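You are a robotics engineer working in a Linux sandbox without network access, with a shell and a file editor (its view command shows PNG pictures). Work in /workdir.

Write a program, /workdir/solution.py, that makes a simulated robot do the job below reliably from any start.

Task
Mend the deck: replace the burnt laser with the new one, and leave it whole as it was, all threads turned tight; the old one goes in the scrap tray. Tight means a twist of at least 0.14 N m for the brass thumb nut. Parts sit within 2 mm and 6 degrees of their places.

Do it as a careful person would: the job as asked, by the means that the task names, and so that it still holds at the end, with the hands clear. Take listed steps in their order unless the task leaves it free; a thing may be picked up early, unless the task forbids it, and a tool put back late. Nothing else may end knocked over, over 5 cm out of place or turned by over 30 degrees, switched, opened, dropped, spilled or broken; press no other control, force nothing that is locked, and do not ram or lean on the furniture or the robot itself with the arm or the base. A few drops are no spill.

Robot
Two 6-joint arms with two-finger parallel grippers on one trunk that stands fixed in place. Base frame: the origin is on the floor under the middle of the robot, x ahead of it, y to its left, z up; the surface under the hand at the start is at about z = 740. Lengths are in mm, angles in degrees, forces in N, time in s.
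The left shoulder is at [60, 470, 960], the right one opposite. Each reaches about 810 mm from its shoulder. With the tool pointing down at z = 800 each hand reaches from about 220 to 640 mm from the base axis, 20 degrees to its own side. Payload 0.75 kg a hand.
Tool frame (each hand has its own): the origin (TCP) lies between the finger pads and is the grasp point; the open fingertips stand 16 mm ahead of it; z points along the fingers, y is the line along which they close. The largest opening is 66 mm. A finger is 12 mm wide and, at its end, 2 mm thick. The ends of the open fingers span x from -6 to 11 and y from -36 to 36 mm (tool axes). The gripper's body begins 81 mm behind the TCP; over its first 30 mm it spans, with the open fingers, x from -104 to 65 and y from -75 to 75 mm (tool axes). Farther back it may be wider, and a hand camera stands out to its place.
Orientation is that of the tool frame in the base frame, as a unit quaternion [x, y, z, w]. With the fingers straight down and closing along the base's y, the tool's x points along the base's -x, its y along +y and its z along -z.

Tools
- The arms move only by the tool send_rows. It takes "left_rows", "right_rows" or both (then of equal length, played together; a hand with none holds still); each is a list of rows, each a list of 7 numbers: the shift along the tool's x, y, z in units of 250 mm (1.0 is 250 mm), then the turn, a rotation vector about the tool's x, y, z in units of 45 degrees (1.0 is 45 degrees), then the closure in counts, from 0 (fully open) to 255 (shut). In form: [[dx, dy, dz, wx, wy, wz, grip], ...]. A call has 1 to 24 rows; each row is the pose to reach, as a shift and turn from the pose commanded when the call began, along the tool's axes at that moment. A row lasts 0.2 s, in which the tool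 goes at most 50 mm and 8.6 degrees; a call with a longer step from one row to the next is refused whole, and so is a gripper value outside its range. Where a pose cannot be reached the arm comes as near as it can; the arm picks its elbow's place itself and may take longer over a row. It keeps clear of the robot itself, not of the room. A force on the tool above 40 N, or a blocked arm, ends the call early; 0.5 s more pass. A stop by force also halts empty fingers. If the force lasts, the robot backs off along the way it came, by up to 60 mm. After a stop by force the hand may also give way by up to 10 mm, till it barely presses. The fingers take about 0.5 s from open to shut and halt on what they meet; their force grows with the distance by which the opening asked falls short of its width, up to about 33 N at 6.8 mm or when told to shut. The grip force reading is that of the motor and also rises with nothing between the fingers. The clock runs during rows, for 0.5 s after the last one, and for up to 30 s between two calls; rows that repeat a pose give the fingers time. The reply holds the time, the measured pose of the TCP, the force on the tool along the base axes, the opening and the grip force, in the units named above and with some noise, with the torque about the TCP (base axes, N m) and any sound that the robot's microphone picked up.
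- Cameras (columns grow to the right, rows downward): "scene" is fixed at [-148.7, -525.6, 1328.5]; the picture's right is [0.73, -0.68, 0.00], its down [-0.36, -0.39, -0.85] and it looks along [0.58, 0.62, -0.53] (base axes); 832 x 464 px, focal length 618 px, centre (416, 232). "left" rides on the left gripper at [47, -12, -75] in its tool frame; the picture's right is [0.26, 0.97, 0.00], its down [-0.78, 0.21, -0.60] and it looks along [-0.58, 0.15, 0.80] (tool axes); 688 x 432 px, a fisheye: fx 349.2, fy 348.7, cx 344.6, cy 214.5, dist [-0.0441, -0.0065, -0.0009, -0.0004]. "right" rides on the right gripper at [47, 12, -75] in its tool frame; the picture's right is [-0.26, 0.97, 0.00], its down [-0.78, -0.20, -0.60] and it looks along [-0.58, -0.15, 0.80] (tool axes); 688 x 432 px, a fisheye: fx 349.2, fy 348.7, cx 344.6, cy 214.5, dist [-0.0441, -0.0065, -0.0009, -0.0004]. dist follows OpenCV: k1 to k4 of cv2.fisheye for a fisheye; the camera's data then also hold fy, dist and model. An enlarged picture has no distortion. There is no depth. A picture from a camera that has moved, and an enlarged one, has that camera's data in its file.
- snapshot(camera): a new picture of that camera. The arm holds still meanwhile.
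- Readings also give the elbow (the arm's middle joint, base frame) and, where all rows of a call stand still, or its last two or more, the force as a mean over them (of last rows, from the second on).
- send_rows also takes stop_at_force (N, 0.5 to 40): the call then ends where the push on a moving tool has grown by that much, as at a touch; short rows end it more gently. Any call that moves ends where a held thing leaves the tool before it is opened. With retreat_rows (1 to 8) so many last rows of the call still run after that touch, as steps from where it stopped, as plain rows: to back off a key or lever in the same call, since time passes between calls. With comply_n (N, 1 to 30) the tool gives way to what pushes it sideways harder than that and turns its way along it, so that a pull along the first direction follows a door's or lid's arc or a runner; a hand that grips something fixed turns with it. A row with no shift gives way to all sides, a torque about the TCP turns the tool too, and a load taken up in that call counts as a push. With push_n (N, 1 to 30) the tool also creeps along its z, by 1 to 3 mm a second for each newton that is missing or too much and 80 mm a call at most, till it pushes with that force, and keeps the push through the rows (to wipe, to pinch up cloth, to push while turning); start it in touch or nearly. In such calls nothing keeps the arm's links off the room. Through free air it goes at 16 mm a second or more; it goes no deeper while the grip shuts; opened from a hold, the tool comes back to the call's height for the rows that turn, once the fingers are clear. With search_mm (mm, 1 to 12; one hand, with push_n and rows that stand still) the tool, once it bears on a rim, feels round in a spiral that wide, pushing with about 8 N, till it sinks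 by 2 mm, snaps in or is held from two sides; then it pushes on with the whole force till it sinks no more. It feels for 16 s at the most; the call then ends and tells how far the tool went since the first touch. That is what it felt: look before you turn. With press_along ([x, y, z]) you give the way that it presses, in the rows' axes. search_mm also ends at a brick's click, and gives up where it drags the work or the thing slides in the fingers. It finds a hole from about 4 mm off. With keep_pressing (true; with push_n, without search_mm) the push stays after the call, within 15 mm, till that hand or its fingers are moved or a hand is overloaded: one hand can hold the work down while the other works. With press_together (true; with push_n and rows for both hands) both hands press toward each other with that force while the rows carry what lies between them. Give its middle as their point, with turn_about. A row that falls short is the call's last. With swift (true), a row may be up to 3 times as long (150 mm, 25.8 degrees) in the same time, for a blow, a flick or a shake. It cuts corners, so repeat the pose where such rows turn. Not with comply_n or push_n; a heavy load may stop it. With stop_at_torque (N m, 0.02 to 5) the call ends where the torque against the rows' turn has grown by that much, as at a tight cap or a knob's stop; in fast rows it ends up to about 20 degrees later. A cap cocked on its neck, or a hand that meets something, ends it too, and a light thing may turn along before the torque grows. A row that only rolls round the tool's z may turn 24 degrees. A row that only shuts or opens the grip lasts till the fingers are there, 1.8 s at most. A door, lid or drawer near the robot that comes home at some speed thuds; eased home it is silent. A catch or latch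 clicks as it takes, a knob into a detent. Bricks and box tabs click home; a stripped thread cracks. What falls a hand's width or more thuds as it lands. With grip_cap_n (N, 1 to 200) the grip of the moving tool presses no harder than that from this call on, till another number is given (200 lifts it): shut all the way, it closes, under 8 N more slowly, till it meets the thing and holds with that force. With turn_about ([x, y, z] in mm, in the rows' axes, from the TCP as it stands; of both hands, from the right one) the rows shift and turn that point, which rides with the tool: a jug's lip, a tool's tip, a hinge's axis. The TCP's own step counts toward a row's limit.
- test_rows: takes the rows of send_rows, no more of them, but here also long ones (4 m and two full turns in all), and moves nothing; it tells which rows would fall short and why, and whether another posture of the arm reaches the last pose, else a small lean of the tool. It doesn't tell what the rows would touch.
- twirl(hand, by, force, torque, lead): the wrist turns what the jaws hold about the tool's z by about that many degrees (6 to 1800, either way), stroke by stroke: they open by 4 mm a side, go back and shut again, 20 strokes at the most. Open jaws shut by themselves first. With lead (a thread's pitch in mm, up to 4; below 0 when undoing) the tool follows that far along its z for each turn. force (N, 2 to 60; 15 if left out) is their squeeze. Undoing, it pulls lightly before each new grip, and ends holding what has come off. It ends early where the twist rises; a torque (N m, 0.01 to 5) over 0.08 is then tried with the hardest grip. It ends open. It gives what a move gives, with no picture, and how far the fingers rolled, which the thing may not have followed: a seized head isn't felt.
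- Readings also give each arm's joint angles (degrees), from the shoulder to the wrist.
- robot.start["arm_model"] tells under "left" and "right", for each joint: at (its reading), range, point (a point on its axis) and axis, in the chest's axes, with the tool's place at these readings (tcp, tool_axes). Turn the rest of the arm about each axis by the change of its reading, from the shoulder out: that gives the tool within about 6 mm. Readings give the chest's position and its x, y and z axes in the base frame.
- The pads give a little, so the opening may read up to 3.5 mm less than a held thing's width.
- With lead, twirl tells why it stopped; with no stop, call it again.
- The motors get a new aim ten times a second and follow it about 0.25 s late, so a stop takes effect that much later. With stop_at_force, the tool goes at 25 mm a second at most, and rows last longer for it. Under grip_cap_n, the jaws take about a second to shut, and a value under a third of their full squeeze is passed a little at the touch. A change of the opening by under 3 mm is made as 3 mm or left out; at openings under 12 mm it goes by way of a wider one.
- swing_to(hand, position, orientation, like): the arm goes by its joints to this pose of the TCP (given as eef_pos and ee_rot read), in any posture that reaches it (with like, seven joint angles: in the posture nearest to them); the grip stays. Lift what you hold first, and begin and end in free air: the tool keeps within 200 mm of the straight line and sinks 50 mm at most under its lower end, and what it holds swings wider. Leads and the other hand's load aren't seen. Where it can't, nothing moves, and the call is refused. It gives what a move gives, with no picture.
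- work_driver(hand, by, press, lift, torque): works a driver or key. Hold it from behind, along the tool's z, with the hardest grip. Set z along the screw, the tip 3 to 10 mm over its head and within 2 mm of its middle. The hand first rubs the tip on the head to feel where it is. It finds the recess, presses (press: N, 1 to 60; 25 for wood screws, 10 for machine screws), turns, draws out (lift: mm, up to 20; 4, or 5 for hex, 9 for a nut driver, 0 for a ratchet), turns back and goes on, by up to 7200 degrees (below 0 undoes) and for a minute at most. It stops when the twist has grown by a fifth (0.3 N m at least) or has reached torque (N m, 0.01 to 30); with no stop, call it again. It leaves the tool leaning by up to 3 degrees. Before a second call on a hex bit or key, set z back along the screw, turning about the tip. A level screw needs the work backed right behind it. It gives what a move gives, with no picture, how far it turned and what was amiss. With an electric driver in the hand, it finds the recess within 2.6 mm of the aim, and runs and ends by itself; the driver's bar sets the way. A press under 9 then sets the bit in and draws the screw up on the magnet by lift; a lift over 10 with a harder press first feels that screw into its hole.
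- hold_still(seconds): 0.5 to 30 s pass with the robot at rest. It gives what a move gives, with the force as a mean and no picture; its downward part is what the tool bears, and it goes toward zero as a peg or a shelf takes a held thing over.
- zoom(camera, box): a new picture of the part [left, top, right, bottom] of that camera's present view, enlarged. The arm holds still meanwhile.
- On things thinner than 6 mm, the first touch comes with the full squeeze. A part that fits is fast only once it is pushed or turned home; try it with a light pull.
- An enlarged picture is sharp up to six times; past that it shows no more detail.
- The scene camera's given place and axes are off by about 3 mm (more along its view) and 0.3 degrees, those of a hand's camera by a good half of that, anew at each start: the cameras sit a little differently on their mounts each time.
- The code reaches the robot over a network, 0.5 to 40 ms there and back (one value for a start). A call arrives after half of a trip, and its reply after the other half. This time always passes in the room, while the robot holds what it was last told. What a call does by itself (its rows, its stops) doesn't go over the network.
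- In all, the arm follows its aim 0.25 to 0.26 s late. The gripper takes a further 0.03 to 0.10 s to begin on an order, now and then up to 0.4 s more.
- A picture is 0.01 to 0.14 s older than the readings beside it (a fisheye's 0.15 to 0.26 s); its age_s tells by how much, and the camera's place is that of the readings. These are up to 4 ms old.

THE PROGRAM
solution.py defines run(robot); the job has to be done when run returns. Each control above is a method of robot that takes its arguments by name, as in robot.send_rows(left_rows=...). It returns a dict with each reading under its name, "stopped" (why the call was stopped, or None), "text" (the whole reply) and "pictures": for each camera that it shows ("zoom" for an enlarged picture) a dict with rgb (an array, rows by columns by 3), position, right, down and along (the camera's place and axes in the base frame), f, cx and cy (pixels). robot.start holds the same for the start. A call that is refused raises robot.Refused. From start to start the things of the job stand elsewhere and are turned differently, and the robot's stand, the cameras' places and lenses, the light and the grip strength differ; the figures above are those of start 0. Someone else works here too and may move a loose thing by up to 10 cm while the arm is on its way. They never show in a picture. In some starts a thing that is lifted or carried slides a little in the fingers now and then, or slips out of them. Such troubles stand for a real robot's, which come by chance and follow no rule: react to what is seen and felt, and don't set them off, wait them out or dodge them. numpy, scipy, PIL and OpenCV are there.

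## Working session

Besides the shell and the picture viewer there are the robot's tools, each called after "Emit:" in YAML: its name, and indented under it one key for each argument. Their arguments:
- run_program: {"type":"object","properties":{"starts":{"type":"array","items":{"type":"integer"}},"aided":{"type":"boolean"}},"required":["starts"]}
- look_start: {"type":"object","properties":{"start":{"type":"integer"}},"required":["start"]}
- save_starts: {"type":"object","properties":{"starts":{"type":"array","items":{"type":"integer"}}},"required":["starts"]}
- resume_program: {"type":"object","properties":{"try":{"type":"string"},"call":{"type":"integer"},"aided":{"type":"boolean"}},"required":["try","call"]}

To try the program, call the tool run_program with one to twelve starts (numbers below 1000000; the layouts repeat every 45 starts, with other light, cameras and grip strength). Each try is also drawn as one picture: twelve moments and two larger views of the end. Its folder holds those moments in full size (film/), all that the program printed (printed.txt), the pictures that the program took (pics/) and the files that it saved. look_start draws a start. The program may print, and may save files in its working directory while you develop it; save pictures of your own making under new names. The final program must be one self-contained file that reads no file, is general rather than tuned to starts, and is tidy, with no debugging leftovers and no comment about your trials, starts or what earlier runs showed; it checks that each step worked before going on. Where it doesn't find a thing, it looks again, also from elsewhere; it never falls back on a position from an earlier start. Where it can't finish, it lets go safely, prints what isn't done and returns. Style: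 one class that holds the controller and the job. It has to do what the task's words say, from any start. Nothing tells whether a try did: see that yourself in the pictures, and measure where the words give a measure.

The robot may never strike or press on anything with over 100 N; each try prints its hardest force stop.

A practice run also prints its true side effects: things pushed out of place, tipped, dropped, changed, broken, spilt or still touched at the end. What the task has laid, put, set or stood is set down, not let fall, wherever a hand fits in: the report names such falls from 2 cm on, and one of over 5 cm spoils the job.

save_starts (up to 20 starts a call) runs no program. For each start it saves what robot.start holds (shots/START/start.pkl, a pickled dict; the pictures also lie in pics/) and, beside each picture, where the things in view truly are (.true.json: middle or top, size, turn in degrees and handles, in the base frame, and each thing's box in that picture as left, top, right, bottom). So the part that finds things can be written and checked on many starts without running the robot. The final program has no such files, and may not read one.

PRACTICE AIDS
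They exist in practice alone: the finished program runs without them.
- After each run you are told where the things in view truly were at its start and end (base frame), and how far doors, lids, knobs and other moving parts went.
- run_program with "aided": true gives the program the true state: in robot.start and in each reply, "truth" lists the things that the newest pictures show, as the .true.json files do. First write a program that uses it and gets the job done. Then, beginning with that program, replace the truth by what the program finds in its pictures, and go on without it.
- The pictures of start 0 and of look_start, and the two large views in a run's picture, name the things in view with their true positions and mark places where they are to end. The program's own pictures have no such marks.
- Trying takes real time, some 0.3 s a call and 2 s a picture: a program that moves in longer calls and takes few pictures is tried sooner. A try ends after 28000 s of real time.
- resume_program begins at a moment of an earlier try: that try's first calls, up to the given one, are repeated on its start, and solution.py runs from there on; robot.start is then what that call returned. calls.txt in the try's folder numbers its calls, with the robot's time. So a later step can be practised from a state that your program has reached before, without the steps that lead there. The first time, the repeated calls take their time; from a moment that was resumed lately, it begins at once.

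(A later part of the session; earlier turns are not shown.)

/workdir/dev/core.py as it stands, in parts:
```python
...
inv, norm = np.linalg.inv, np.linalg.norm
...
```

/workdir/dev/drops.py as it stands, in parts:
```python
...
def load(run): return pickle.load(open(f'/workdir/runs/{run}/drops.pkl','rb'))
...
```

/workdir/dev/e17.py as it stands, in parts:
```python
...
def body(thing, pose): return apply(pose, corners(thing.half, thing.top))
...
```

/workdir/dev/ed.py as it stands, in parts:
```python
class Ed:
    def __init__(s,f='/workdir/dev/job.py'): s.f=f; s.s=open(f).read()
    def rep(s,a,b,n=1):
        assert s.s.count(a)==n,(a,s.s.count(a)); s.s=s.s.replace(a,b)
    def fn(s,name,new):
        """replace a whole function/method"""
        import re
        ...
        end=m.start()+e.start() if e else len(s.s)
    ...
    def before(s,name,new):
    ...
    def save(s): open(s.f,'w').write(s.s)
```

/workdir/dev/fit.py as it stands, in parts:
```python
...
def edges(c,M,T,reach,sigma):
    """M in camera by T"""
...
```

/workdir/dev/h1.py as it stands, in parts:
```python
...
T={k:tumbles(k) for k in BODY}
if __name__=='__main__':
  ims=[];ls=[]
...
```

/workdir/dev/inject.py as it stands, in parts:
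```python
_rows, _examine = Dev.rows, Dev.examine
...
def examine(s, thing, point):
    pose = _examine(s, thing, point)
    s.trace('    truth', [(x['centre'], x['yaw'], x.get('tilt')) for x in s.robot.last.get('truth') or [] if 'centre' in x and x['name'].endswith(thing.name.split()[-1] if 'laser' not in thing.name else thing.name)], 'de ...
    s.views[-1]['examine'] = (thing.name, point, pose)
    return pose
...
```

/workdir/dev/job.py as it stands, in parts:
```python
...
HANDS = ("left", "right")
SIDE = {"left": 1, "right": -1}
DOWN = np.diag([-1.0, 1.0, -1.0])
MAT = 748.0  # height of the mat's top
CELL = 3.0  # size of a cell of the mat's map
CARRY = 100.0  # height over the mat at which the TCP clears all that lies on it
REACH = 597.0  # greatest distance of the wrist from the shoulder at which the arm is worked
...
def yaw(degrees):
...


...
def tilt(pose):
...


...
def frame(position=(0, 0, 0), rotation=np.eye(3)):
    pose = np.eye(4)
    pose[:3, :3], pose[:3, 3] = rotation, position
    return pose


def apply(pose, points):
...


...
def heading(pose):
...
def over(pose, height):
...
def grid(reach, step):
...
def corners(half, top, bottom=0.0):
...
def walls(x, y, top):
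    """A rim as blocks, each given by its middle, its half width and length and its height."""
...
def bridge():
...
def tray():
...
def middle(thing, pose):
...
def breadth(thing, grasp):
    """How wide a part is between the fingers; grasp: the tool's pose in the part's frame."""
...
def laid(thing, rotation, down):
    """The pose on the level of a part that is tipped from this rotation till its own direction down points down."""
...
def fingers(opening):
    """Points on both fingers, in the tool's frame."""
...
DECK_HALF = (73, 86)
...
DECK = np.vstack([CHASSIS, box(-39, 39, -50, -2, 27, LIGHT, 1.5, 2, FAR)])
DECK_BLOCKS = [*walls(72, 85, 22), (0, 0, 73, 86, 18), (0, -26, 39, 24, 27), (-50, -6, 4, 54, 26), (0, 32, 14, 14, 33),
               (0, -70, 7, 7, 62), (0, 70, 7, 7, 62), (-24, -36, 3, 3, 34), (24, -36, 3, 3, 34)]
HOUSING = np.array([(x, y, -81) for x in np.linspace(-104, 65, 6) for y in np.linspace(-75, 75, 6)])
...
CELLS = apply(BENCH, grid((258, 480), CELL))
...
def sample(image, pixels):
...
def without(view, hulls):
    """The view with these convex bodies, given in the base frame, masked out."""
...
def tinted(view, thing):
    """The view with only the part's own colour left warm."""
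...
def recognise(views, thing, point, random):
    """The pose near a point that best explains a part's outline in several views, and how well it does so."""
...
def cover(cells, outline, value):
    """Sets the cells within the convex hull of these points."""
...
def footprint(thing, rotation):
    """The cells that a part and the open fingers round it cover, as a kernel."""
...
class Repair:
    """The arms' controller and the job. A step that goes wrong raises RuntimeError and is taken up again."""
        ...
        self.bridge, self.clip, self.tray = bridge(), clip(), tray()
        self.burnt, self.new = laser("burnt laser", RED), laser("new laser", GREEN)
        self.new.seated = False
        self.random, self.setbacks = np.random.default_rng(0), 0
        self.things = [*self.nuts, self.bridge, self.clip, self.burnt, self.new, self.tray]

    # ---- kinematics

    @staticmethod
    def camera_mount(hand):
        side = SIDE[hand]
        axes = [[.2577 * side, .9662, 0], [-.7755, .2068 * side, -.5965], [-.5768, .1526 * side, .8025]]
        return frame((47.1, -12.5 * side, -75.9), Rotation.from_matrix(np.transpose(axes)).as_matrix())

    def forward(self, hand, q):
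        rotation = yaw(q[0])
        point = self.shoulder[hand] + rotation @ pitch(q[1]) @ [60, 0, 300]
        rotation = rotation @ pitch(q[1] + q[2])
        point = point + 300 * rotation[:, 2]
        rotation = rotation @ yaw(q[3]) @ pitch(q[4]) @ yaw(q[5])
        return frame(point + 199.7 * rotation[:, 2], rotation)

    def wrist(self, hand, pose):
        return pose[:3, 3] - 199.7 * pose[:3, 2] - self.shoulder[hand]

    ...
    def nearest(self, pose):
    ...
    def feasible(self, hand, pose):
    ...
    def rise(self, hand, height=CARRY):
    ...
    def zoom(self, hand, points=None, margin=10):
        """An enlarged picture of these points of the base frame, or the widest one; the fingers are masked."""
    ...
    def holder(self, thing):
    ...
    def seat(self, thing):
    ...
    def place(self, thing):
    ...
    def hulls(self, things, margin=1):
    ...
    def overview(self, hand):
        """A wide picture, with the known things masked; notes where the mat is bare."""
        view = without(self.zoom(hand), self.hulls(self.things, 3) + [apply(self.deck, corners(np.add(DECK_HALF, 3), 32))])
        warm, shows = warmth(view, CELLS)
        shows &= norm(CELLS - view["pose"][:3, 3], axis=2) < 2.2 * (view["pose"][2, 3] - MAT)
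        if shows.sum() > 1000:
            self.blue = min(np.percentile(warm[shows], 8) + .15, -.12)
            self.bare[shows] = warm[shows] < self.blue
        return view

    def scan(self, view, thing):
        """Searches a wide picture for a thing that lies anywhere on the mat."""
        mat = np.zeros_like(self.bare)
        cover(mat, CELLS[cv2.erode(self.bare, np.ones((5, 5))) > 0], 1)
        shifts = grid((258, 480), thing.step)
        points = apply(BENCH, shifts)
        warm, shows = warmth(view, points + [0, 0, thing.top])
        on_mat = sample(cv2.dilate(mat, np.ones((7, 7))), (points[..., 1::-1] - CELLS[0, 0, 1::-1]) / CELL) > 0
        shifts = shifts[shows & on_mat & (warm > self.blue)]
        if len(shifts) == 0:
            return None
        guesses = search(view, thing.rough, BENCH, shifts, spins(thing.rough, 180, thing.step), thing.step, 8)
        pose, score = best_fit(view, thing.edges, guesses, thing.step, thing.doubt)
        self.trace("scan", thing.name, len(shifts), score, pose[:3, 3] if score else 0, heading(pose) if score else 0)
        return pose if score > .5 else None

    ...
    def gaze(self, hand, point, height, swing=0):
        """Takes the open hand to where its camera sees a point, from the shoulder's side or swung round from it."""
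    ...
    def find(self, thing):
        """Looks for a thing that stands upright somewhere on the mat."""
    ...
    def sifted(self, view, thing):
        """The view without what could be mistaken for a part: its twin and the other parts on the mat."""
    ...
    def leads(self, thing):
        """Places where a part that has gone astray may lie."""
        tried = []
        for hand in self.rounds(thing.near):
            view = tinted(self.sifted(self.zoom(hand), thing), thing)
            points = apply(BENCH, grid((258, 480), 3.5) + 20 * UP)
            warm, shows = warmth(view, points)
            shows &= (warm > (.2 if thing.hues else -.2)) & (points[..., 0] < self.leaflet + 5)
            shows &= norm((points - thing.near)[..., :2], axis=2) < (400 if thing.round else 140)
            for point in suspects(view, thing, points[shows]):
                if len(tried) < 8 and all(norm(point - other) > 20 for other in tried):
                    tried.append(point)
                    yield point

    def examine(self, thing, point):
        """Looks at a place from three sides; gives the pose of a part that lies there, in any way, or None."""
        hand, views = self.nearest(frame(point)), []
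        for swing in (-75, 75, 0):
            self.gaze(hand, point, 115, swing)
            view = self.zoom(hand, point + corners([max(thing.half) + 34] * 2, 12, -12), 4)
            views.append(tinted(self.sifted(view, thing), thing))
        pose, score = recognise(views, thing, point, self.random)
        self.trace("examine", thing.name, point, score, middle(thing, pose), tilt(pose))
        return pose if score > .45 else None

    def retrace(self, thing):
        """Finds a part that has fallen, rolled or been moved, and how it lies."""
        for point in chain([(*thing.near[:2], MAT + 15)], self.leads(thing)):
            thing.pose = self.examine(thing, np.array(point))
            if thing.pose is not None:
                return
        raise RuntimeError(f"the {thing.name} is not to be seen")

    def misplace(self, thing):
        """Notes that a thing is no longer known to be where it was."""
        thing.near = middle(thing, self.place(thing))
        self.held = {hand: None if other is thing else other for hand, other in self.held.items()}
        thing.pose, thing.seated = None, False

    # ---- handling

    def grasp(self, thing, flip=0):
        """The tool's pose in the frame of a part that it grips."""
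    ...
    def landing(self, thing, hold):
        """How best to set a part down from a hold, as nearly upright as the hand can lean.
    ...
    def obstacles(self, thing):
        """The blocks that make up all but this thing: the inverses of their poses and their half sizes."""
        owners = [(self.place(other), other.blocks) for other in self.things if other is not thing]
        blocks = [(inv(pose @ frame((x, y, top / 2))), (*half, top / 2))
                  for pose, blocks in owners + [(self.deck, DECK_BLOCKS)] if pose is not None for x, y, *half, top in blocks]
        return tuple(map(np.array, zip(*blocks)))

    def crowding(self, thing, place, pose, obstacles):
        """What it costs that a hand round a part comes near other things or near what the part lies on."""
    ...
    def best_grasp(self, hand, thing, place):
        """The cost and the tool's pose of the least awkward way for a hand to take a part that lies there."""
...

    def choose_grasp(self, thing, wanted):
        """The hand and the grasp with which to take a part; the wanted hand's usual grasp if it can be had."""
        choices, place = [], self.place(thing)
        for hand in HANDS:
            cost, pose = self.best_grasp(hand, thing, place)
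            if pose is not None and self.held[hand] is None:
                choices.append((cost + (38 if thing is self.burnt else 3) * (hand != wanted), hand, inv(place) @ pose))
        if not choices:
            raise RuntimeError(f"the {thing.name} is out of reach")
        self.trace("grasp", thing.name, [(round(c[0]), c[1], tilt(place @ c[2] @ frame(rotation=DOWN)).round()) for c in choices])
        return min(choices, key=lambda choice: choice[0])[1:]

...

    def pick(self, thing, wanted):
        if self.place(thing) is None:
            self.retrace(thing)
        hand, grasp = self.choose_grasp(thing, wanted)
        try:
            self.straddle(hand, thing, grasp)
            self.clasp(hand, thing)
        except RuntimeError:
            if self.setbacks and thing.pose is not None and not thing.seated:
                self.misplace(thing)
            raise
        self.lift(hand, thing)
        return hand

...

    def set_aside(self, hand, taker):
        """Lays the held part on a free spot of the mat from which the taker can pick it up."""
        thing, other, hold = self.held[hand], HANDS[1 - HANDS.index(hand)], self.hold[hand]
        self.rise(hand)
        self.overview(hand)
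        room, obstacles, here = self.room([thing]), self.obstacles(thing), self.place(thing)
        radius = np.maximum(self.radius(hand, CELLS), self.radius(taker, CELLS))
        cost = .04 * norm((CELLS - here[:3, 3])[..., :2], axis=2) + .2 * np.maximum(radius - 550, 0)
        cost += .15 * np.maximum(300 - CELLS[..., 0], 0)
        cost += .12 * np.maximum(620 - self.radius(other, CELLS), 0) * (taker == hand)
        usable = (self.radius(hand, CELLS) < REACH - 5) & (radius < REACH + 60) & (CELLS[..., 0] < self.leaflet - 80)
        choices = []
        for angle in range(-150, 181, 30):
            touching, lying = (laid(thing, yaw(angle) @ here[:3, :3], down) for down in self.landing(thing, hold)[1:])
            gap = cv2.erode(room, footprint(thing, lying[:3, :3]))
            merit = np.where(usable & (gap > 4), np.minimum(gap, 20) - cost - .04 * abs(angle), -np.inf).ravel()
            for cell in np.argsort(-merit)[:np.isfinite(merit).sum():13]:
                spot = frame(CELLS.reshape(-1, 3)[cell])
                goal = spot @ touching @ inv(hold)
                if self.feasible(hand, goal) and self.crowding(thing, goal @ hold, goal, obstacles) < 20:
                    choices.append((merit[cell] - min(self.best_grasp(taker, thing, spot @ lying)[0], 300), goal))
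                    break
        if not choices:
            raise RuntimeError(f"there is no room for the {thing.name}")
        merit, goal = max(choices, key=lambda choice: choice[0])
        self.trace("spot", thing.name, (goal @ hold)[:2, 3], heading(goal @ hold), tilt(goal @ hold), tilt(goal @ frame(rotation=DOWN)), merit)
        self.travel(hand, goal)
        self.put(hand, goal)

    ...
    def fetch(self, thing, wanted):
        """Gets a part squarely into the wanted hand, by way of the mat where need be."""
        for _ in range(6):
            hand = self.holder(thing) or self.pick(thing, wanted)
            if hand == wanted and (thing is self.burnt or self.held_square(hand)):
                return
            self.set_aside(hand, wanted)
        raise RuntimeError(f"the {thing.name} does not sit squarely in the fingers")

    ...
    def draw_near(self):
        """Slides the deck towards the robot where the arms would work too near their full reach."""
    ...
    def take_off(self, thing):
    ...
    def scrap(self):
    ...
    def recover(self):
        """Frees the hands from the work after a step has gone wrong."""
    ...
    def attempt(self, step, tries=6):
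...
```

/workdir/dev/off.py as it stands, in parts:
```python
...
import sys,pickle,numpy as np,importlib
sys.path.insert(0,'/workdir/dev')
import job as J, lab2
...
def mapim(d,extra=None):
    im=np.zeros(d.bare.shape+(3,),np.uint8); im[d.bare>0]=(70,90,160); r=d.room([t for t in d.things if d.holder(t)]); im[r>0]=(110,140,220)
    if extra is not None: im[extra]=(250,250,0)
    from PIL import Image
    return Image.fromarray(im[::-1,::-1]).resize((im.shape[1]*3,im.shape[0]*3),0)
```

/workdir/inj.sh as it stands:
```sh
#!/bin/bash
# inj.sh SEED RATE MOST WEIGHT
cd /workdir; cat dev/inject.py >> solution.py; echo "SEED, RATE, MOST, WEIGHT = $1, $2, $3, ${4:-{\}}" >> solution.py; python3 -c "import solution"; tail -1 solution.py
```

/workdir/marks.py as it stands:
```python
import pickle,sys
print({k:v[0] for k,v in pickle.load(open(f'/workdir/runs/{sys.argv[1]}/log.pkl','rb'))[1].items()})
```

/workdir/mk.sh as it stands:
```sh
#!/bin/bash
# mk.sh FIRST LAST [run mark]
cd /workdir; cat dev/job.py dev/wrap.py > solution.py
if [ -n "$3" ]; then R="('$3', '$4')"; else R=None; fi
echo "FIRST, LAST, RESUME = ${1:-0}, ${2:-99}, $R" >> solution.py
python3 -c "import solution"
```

```bash
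cd /workdir && cat > dev/mock.py <<'E'
import sys,pickle,numpy as np,time
sys.path.insert(0,'/workdir/dev')
import job as J, lab2
from job import *
from off import mapim
np.set_printoptions(precision=0,suppress=True,linewidth=200)
class R: start=dict(time=0); Refused=KeyError
class Mock(J.Repair):
    def __init__(s,st):
        J.Repair.__init__(s,R); s.bare=st['bare'].copy(); s.deck=s.home=st['deck']; s.leaflet=st['leaflet']; s.tray.pose=st['tray']; s.new.pose=st['new']; s.offset=st['offset']; s.out=[]
        s.T={h:frame((330,400*SIDE[h],990),DOWN) for h in HANDS}
        mat=np.zeros_like(s.bare); cover(mat,CELLS[cv2.erode(s.bare,np.ones((5,5)))>0],1); s.matcells=mat
    def trace(s,*a):
        if a[0]=='spot': s.out.append('%s(%d,%d)%.0f'%(a[1].replace(' ','')[:5],*a[2],a[-1]))
        if a[0]=='shift': s.out.append('shift%s'%a[1][:2])
    def tool(s,h): return s.T[h]
    def travel(s,h,g,height=CARRY): s.T[h]=over(g,height)
    def glide(s,h,g,*a,**k): s.T[h]=g
    def overview(s,h): pass
    def sight(s,*a): pass
    def drag(s,target):
        old=np.zeros_like(s.bare); cover(old,apply(s.deck,corners(np.add(DECK_HALF,14),0)),1); s.bare|=old&s.matcells; s.deck=target
    def straddle(s,h,t,g): s.T[h]=s.place(t)@g
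    def clasp(s,*a): pass
    def lift(s,h,t):
        if t is s.new:
            old=np.zeros_like(s.bare); cover(old,s.hulls([t],10)[0],1); s.bare|=old&s.matcells
        s.hold[h]=inv(s.T[h])@s.place(t); s.held[h],t.seated=t,False
    def unscrew(s,t): h=s.nearest(s.seat(t)); s.T[h]=s.seat(t)@s.grasp(t); s.lift(h,t)
    def put(s,h,g): s.T[h]=g; t=s.held[h]; t.pose=s.place(t); s.held[h]=None
    def insert(s,h,rest=0):
        t=s.held[h]; g=s.seat(t)@inv(s.hold[h])
        if not s.feasible(h,g): s.out.append('INFEASIBLE '+t.name)
        s.held[h]=None; t.seated=True
def play(st):
    m=Mock(st)
    try:
        m.draw_near()
        for t in (*m.nuts,m.bridge,m.clip): m.take_off(t)
        m.scrap()
        for t in (m.new,m.clip,m.bridge,*m.nuts): h=m.nearest(m.seat(t)); m.fetch(t,h); m.insert(h)
    except RuntimeError as e: m.out.append('FAIL '+str(e))
    return m
if __name__=='__main__':
    L=pickle.load(open('/workdir/dev/layouts.pkl','rb'))
    for k in [int(a) for a in sys.argv[1:]] or sorted(L):
        for run,st in L[k][-2:]:
            m=play(st); print(k,run[:3],st['deck'][:2,3],*m.out,flush=True)
E
time python3 dev/mock.py
```

```text
0 023 [359. -39.] right(348,-161)18 leftn(375,82)18 bridg(273,-233)7 clip(396,-290)10
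0 024 [360. -39.] right(348,-161)18 leftn(375,82)18 bridg(270,-233)7 clip(396,-290)9
2 026 [370. -36.] right(360,-158)18 leftn(315,91)16 bridg(306,-230)12 clip(384,-311)5
3 026 [369. -35.] right(312,-155)17 leftn(351,85)18 bridg(300,-221)10 clip(375,-308)10
4 026 [465. -39.] shift[-60   5] right(405,-155)18 leftn(387,85)18 bridg(354,-227)12 clip(480,-155)15
5 026 [418.  10.] shift[-55   5] right(363,-107)18 leftn(360,136)18 bridg(312,205)10 clip(363,-152)15
6 024 [470.  58.] shift[-60  55] right(402,235)12 leftn(345,235)17 FAIL there is no room for the bridge
6 051 [469.  59.] shift[-45  65] right(399,247)12 leftn(342,253)16 FAIL there is no room for the bridge
7 026 [420.  61.] shift[-45 -15] right(375,-74)18 leftn(354,166)18 bridg(303,238)12 clip(417,310)8 newla(300,-89)-5 newla(300,-89)3 newla(300,-89)3 newla(300,-89)3 newla(300,-89)3 newla(300,-89)3 FAIL the new laser does not sit squarely in the fingers
8 026 [516. -90.] shift[-60 -70] right(426,-278)16 leftn(408,-38)16 FAIL there is no room for the bridge
9 030 [373. -37.] right(366,-158)18 leftn(321,85)16 bridg(372,-281)7 clip(285,-155)13
10 030 [419.   7.] shift[-35 -35] right(384,-149)18 leftn(384,94)18 bridg(318,-200)5 clip(459,-242)12 newla(402,-206)13
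11 030 [366. -43.] right(294,-164)16 leftn(375,187)14 bridg(300,-263)8 clip(396,-266)6
12 030 [417. -37.] right(408,-158)18 leftn(300,115)14 bridg(357,-230)12 clip(306,-134)11
13 026 [366. -93.] right(357,-215)18 leftn(300,-215)12 bridg(291,-305)7 clip(315,-365)7 burnt(300,37)11
14 030 [424.  64.] shift[-50 -15] right(375,-71)18 leftn(363,292)13 bridg(462,271)-1 clip(300,313)6 newla(318,-74)-5
15 030 [466. -41.] shift[-60 -70] right(405,-233)18 leftn(348,-233)12 bridg(375,-293)6 clip(468,-254)4 burnt(363,19)8
16 030 [462. -86.] shift[-35 -45] right(393,-251)18 leftn(336,-251)12 bridg(420,-344)3 clip(360,-293)12 burnt(333,-1)2
17 030 [469. -36.] shift[-60   0] right(411,-158)18 leftn(408,85)18 bridg(360,-230)12 clip(483,-155)14
17 034 [470. -36.] shift[-60   0] right(411,-158)18 leftn(408,85)18 bridg(432,-227)7 clip(357,-203)14
18 030 [421. -94.] shift[-20 -15] right(402,-230)18 leftn(345,-230)12 bridg(348,-320)9 clip(300,-254)10 burnt(306,22)13
19 030 [469. -92.] shift[-55  -5] right(363,-218)17 leftn(414,-263)11 bridg(378,-320)7 clip(501,-209)10 burnt(360,34)6
20 030 [368. -40.] right(360,-161)18 leftn(369,82)18 bridg(309,-233)12 clip(390,-275)12 newla(363,-221)6
21 024 [357. -40.] right(351,-161)18 leftn(339,79)17 bridg(300,-233)12 clip(381,-281)12
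21 051 [363. -40.] right(348,-161)18 leftn(363,82)18 bridg(297,-233)11 clip(378,-284)12
22 034 [525. -93.] shift[-60 -55] right(462,-269)18 leftn(420,-26)12 bridg(465,-338)9 clip(390,-290)11 burnt(396,15)-11
22 043 [526. -92.] shift[-60 -55] right(459,-269)18 leftn(423,-26)12 bridg(465,-335)9 clip(390,-284)10 burnt(396,16)-13
23 034 [365. -89.] right(366,-209)18 leftn(309,-209)12 bridg(297,-266)3 clip(339,-356)11
24 034 [371.  13.] right(372,-107)18 leftn(321,133)17 bridg(267,124)-2 clip(297,-107)15
24 043 [370.  13.] right(369,-107)18 leftn(318,133)17 bridg(264,124)0 clip(333,-152)15
25 034 [368.  11.] right(360,-110)18 leftn(411,238)13 bridg(297,262)4 clip(333,-155)15
26 034 [469. -41.] shift[-65   5] right(453,-158)17 leftn(405,85)18 bridg(405,-293)6 clip(435,-224)13
26 043 [469. -41.] shift[-65   5] right(453,-158)17 leftn(405,85)18 bridg(405,-290)6 clip(435,-236)13
27 034 [421. -89.] shift[-20 -20] right(348,-230)17 leftn(402,-227)10 bridg(408,-341)5 clip(294,-206)11 burnt(306,22)13 newla(387,-281)17
28 034 [367. -93.] right(351,-215)18 leftn(294,-215)11 bridg(297,-284)9 clip(300,-362)10 burnt(291,61)5
28 043 [367. -93.] right(351,-215)18 leftn(294,-215)11 bridg(300,-284)8 clip(300,-362)10 burnt(291,60)5
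32 047 [365. -88.] right(363,-209)18 leftn(351,-254)11 bridg(300,-308)8 clip(396,-311)6
33 047 [365. -90.] right(357,-212)18 leftn(300,-209)12 bridg(297,-344)3 clip(330,-254)15 newla(249,-248)4
34 047 [372. -89.] right(306,-209)17 leftn(300,-290)9 bridg(369,-341)6 clip(411,-206)11 burnt(291,40)10
35 047 [368. -37.] right(363,-158)18 leftn(300,184)13 bridg(294,-230)11 clip(405,-311)6
36 026 [369. -90.] right(360,-212)18 leftn(303,-212)12 bridg(300,-278)10 clip(300,-359)10 burnt(252,-20)-1
37 047 [ 470. -137.] shift[-20 -15] right(450,-275)18 leftn(393,-32)15 bridg(420,-341)9 clip(351,-383)11 burnt(345,1)8
38 047 [ 368. -143.] right(372,-260)16 leftn(381,-23)12 bridg(309,-362)9 clip(258,-179)6 burnt(303,-14)13
39 023 [513. -93.] shift[-60 -60] right(453,-275)18 leftn(405,-32)14 bridg(453,-341)9 clip(378,-287)9 burnt(393,16)-1 newla(507,-284)4
40 047 [471. -82.] shift[-70  45] right(459,-158)17 leftn(390,85)18 bridg(336,-263)11 clip(489,-200)14
41 024 [ 466. -140.] shift[-15 -15] right(372,-275)16 leftn(381,-320)10 bridg(462,-371)8 clip(333,-341)9 burnt(336,1)-5
42 047 [372.   9.] right(357,-113)18 leftn(396,241)13 bridg(261,193)-2 clip(330,-155)15 newla(408,-233)16
43 051 [368.  13.] right(363,-107)18 leftn(399,250)13 bridg(288,265)-1 clip(333,-152)15
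44 051 [418. -34.] right(417,-155)18 leftn(369,88)17 bridg(426,-278)7 clip(309,-98)12
real	9m22.258s
user	9m4.430s
sys	0m0.735s
```

```bash
cd /workdir && python3 - <<'E'
import sys; sys.path.insert(0,'dev')
from ed import Ed
e=Ed()
e.rep("self.bare[shows] = warm[shows] < self.blue","self.bare |= shows & (warm < self.blue)")
e.rep('''        mat = np.zeros_like(self.bare)
        cover(mat, CELLS[cv2.erode(self.bare, np.ones((5, 5))) > 0], 1)
        shifts = grid((258, 480), thing.step)''','''        shifts = grid((258, 480), thing.step)''')
e.rep("sample(cv2.dilate(mat, np.ones((7, 7))), (","sample(self.mat(9), (")
e.before('scan','''
    def mat(self, margin):
        """The cells within the mat's outline, widened by a margin."""
        cells = np.zeros_like(self.bare)
        cover(cells, CELLS[cv2.erode(self.bare, np.ones((5, 5))) > 0], 1)
        return (cv2.dilate if margin > 0 else cv2.erode)(cells, np.ones([2 * int(abs(margin) / CELL) + 1] * 2))
''')
e.fn('room','''
    def room(self, thing):
        """The cells that a part and the fingers may cover: the bare mat, and a little beyond its edges."""
        free = self.bare | (self.mat(21) & ~self.mat(-3))
        for hull in self.hulls([other for other in self.things if other is not thing], 4):
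            cover(free, hull, 0)
        cover(free, apply(self.deck, corners(np.add(DECK_HALF, 5), 0)), 0)
        return free
''')
e.fn('set_aside','''
    def free_spot(self, thing, hold, hand, taker, free):
        """The tool's pose, or None, that lays a part on free cells from which the taker can best pick it up."""
        here, obstacles, other = self.place(thing), self.obstacles(thing), HANDS[1 - HANDS.index(hand)]
        room = cv2.distanceTransform(np.pad(free[1:-1, 1:-1], 1), cv2.DIST_L2, 5) * CELL
        radius = np.maximum(self.radius(hand, CELLS), self.radius(taker, CELLS))
        cost = (.04 * norm((CELLS - here[:3, 3])[..., :2], axis=2) + .2 * np.maximum(radius - 550, 0)
                + .15 * np.maximum(300 - CELLS[..., 0], 0) + 6 * (1 - self.mat(-30))
                + .12 * np.maximum(620 - self.radius(other, CELLS), 0) * (taker == hand))
        usable = (self.mat(-15) > 0) & (self.radius(hand, CELLS) < REACH - 5) & (radius < REACH + 60)
        usable &= CELLS[..., 0] < self.leaflet - 80
        choices = []
        for angle in range(-150, 181, 30):
            touching, lying = (laid(thing, yaw(angle) @ here[:3, :3], down) for down in self.landing(thing, hold)[1:])
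            gap = cv2.erode(room, footprint(thing, lying[:3, :3]))
            merit = np.minimum(gap, 20) - 10 * (gap < 5) - cost - .04 * abs(angle)
            merit = np.where(usable & (gap > 0), merit, -np.inf).ravel()
            for cell in np.argsort(-merit)[:np.isfinite(merit).sum():13]:
                spot = frame(CELLS.reshape(-1, 3)[cell])
                goal = spot @ touching @ inv(hold)
                if self.feasible(hand, goal) and self.crowding(thing, goal @ hold, goal, obstacles) < 20:
                    choices.append((merit[cell] - min(self.best_grasp(taker, thing, spot @ lying)[0], 300), goal))
                    break
        self.trace("spot", thing.name, *[((goal @ hold)[:2, 3], heading(goal @ hold), tilt(goal @ hold), merit) for merit, goal in sorted(choices, key=lambda c: c[0])[-1:]])
        return max(choices, key=lambda choice: choice[0], default=(0, None))[1]

    def set_aside(self, hand, taker):
        """Lays the held part on the mat for the taker. The bridge is hardest to place, so room is kept for it."""
        thing = self.held[hand]
        self.rise(hand)
        self.overview(hand)
        free = self.room(thing)
        if self.bridge.seated and not self.new.seated and not self.setbacks:
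            carrier, hold = self.nearest(self.seat(self.bridge)), inv(self.grasp(self.bridge))
            kept = self.free_spot(self.bridge, hold, carrier, carrier, free)
            if kept is not None:
                cover(free, apply(kept @ hold, corners(np.add(self.bridge.half, 4), 0)), 0)
        goal = self.free_spot(thing, self.hold[hand], hand, taker, free)
        if goal is None:
            raise RuntimeError(f"there is no room for the {thing.name}")
        self.travel(hand, goal)
        self.put(hand, goal)
''')
e.rep('''    def choose_grasp(self, thing, wanted):
        """The hand and the grasp with which to take a part; the wanted hand's usual grasp if it can be had."""''','''    def choose_grasp(self, thing, wanted, urge):
        """The hand and the grasp with which to take a part; urge: what it costs not to use the wanted hand."""''')
e.rep("(cost + (38 if thing is self.burnt else 3) * (hand != wanted), hand,","(cost + urge * (hand != wanted), hand,")
e.rep("def pick(self, thing, wanted):","def pick(self, thing, wanted, urge=38):")
e.rep("self.choose_grasp(thing, wanted)","self.choose_grasp(thing, wanted, urge)")
e.rep('''        for _ in range(6):
            hand = self.holder(thing) or self.pick(thing, wanted)''','''        for count in range(1, 7):
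            hand = self.holder(thing) or self.pick(thing, wanted, 38 * count)''')
e.save()
s=open('dev/mock.py').read()
s=s.replace("""s.out.append('%s(%d,%d)%.0f'%(a[1].replace(' ','')[:5],*a[2],a[-1]))""","""s.out.append('%s(%d,%d)%.0f'%(a[1].replace(' ','')[:5],*a[2][0],a[2][-1]) if len(a)>2 else 'none')""").replace("L[k][-2:]","L[k][-1:]")
open('dev/mock.py','w').write(s)
s=open('dev/off.py').read()
s=s.replace("r=d.room([t for t in d.things if d.holder(t)])","r=d.room(next((t for t in d.things if d.holder(t)),None))")
open('dev/off.py','w').write(s)
E
(python3 dev/mock.py 6 7 8 13 14 16 22 24 > /tmp/a.txt & python3 dev/mock.py 27 33 36 38 39 41 42 43 > /tmp/b.txt; wait); cat /tmp/a.txt /tmp/b.txt
```

```text
6 051 [469.  59.] shift[-45  65] bridg(354,313)-1 right(399,247)12 bridg(354,313)-1 leftn(342,247)13 bridg(354,313)-1 clip(396,3)7 newla(366,-53)-0
7 026 [420.  61.] shift[-45 -15] bridg(348,238)12 right(375,-74)18 bridg(348,238)12 leftn(447,295)12 bridg(348,238)12 clip(297,196)8 newla(300,-89)-5
8 026 [516. -90.] shift[-60 -70] bridg(552,-341)-1 right(426,-278)16 bridg(552,-341)-1 leftn(408,-38)16 bridg(552,-341)-1 clip(393,-338)14 burnt(399,13)1
13 026 [366. -93.] bridg(324,-287)12 right(387,-209)16 bridg(324,-287)12 leftn(261,-215)5 bridg(324,-287)12 clip(273,-290)5 burnt(300,37)11
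14 030 [424.  64.] shift[-50 -15] bridg(375,310)6 right(375,-71)18 bridg(375,310)6 leftn(291,181)12 bridg(375,310)6 clip(462,193)3 newla(318,-74)-5
16 030 [462. -86.] shift[-35 -45] bridg(378,-320)10 right(393,-251)18 bridg(378,-320)10 leftn(501,-314)9 bridg(378,-320)10 clip(327,-350)10 burnt(333,-1)2
22 043 [526. -92.] shift[-60 -55] bridg(426,-305)11 right(552,-329)14 bridg(426,-305)11 leftn(423,-26)12 bridg(426,-305)11 clip(384,-341)12 burnt(396,16)-13
24 043 [370.  13.] bridg(294,205)-0 right(369,-107)18 bridg(294,205)-0 leftn(369,130)16 bridg(294,205)-0 clip(333,-152)15
27 034 [421. -89.] shift[-20 -20] bridg(408,-344)7 right(348,-230)17 bridg(408,-344)7 leftn(402,-227)10 bridg(408,-344)7 clip(294,-206)11 burnt(306,22)13 newla(381,-284)17
33 047 [365. -90.] bridg(339,-281)12 right(396,-206)13 bridg(339,-281)12 leftn(276,-209)8 bridg(339,-281)12 clip(261,-260)6 newla(405,-329)19
36 026 [369. -90.] bridg(345,-284)12 right(282,-212)13 bridg(345,-284)12 leftn(402,-206)7 bridg(345,-284)12 clip(294,-287)8 burnt(252,-20)-1
38 047 [ 368. -143.] bridg(309,-362)9 right(372,-260)16 bridg(309,-362)9 leftn(381,-23)12 bridg(309,-362)9 clip(279,-404)6 burnt(303,-14)13
39 023 [513. -93.] shift[-60 -60] bridg(453,-341)9 right(453,-275)18 bridg(453,-341)9 leftn(405,-32)14 bridg(453,-341)9 clip(369,-290)10 burnt(393,16)-1 newla(507,-284)4
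41 024 [ 466. -140.] shift[-15 -15] bridg(378,-347)12 right(456,-356)15 bridg(378,-347)12 leftn(315,-353)8 bridg(378,-347)12 clip(483,-398)12 burnt(336,1)-5
42 047 [372.   9.] bridg(372,262)6 right(357,-113)18 bridg(372,262)6 leftn(264,118)6 bridg(372,262)6 clip(330,-155)15 newla(408,-233)16
43 051 [368.  13.] bridg(372,268)4 right(363,-107)18 bridg(372,268)4 leftn(258,169)8 bridg(372,268)4 clip(333,-152)15
```

```bash
cd /workdir && python3 - <<'E'
import sys; sys.path.insert(0,'dev')
from ed import Ed
e=Ed()
e.rep('''DECK_BLOCKS = [*walls(72, 85, 22), (0, 0, 73, 86, 18), (0, -26, 39, 24, 27), (-50, -6, 4, 54, 26), (0, 32, 14, 14, 33),
               (0, -70, 7, 7, 62), (0, 70, 7, 7, 62), (-24, -36, 3, 3, 34), (24, -36, 3, 3, 34)]''',
'''DECK_BLOCKS = [*walls(72, 85, 22), (0, 0, 73, 86, 17), (0, -26, 39, 24, 20), (-50, -6, 4, 54, 26), (0, 32, 13, 13, 33),
               *[block for side in (-1, 1) for block in ((28 * side, -26, 11, 24, 27), (24 * side, -36, 3, 3, 34),
                                                         (0, 70 * side, 7, 7, 42), (0, 70 * side, 3, 3, 62))]]''')
e.before('fingers','''
def clearance(points, obstacles):
    """How far points keep from blocks, which are given by the inverses of their poses and their half sizes."""
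    inverses, halves = obstacles
    local = points @ inverses[:, :3, :3].transpose(0, 2, 1) + inverses[:, None, :3, 3]
    return (np.abs(local) - halves[:, None]).max(2).min()
''')
e.rep('''        """The blocks that make up all but this thing: the inverses of their poses and their half sizes."""''','''        """The blocks that make up all but this thing."""''')
e.fn('crowding','''
    @staticmethod
    def crowding(thing, place, pose, obstacles):
        """What it costs that a hand round a part comes near other things or near what the part lies on."""
        width = breadth(thing, inv(place) @ pose)
        points = apply(pose, np.vstack([fingers(width), fingers(width + 11), HOUSING]))
        level = points[:, 2].min() - apply(place, thing.body[:, :3])[:, 2].min()
        return 8 * max(3 - clearance(points, obstacles), 1.5 - level, 0)
''')
e.fn('sifted',None)
e.rep("view = tinted(self.sifted(self.zoom(hand), thing), thing)","view = tinted(without(self.zoom(hand), self.twins(thing)), thing)")
e.before('leads','''
    def twins(self, thing):
        return self.hulls([other for other in self.things if other.half == thing.half and other is not thing])
''')
e.fn('examine','''
    def examine(self, thing, point):
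        """Looks at a place from three sides; gives the pose of a part that lies there, in any way, and its score."""
        hand, views = self.nearest(frame(point)), []
        for swing in (-75, 75, 0):
            self.gaze(hand, point, 115, swing)
            view = self.zoom(hand, point + corners([max(thing.half) + 34] * 2, 12, -12), 4)
            views.append(tinted(without(view, self.twins(thing)), thing))
        pose, score = recognise(views, thing, point, self.random)
        # A part neither sinks into other things nor floats over them.
        points = apply(pose, thing.body[:, :3])
        gap, height = clearance(points, self.obstacles(thing)), points[:, 2].min() - MAT
        self.trace("examine", thing.name, point, score, middle(thing, pose), tilt(pose), "gap", gap, height)
        return pose, score - .04 * max(-4 - gap, -12 - height, min(gap, height) - 7, 0)
''')
e.fn('retrace','''
    def retrace(self, thing):
        """Finds a part that has fallen, rolled or been moved, and how it lies."""
        finds = []
        for point in chain([(*thing.near[:2], MAT + 15)], self.leads(thing)):
            pose, score = self.examine(thing, np.array(point))
            if score > .35 and norm((middle(thing, pose) - point)[:2]) > 22:
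                pose, score = self.examine(thing, middle(thing, pose))
            finds.append((score, pose))
            if score > .62:
                break
        score, pose = max(finds, key=lambda find: find[0])
        if score < .48:
            raise RuntimeError(f"the {thing.name} is not to be seen")
        thing.pose = pose
''')
e.rep('''        hand, grasp = self.choose_grasp(thing, wanted, urge)
        try:
''','''        try:
            hand, grasp = self.choose_grasp(thing, wanted, urge)
''')
e.save()
s=open('dev/inject.py').read()
s=s.replace("    pose = _examine(s, thing, point)","    pose, score = _examine(s, thing, point)").replace("    return pose\n","    return pose, score\n")
open('dev/inject.py','w').write(s)
E
grep -n "def crowding" -B3 dev/job.py; for r in 43 44 66; do python3 marks.py 051_start$r | grep -o "'drop[^,]*"; done
cat > dev/e23.py <<'E'
def MAIN(d):
    thing = next(t for t in d.things if t.pose is None and not t.seated)
    hand = d.nearest(d.seat(thing)); t = d.state['time']
    d.recover()
    ok = d.attempt(partial(d.fetch, thing, hand))
    d.trace('RESULT', thing.name, ok, d.state['time'] - t, [(x['centre'], x['yaw'], x.get('tilt')) for x in d.robot.r.snapshot(camera=hand)['truth'] if 'centre' in x and x['name'].endswith(thing.name.split()[-1] if 'laser' not in thing.name else thing.name)]); d.robot.n += 1
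    d.attempt(d.empty_hands); d.attempt(d.withdraw)
E
cat > rd.sh <<'E'
#!/bin/bash
# rd.sh RUN N : resume at a drop
cd /workdir; ./mk.sh 0 99 $1 "drop $2"; ./inj.sh 1 0 0 >/dev/null; cat dev/e23.py >> solution.py
E
chmod +x rd.sh; ./rd.sh 051_start43 247
```

```text
1083-        return tuple(map(np.array, zip(*blocks)))
1084-
1085-    @staticmethod
1086:    def crowding(thing, place, pose, obstacles):
'drop 247': 247
'drop 265': 265
'drop 248': 248
'drop 326': 326
'drop 452': 452
'drop 504': 504
```

```bash
cd /workdir && ls && wc -l dev/job.py && cat rd.sh fin.sh mk.sh inj.sh
```

```text
cl.py
dev
ev.sh
fin.sh
inj.sh
m.sh
marks.py
mk.sh
mont.py
pics
rd.sh
runs
rv.sh
shots
solution.py
start0
summ.py
1594 dev/job.py
#!/bin/bash
# rd.sh RUN N : resume at a drop
cd /workdir; ./mk.sh 0 99 $1 "drop $2"; ./inj.sh 1 0 0 >/dev/null; cat dev/e23.py >> solution.py
#!/bin/bash
cd /workdir; grep -v '^ *self\.trace(' dev/job.py > solution.py; python3 -c "import solution" && grep -c trace solution.py; wc -l solution.py
#!/bin/bash
# mk.sh FIRST LAST [run mark]
cd /workdir; cat dev/job.py dev/wrap.py > solution.py
if [ -n "$3" ]; then R="('$3', '$4')"; else R=None; fi
echo "FIRST, LAST, RESUME = ${1:-0}, ${2:-99}, $R" >> solution.py
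python3 -c "import solution"
#!/bin/bash
# inj.sh SEED RATE MOST WEIGHT
cd /workdir; cat dev/inject.py >> solution.py; echo "SEED, RATE, MOST, WEIGHT = $1, $2, $3, ${4:-{\}}" >> solution.py; python3 -c "import solution"; tail -1 solution.py
```

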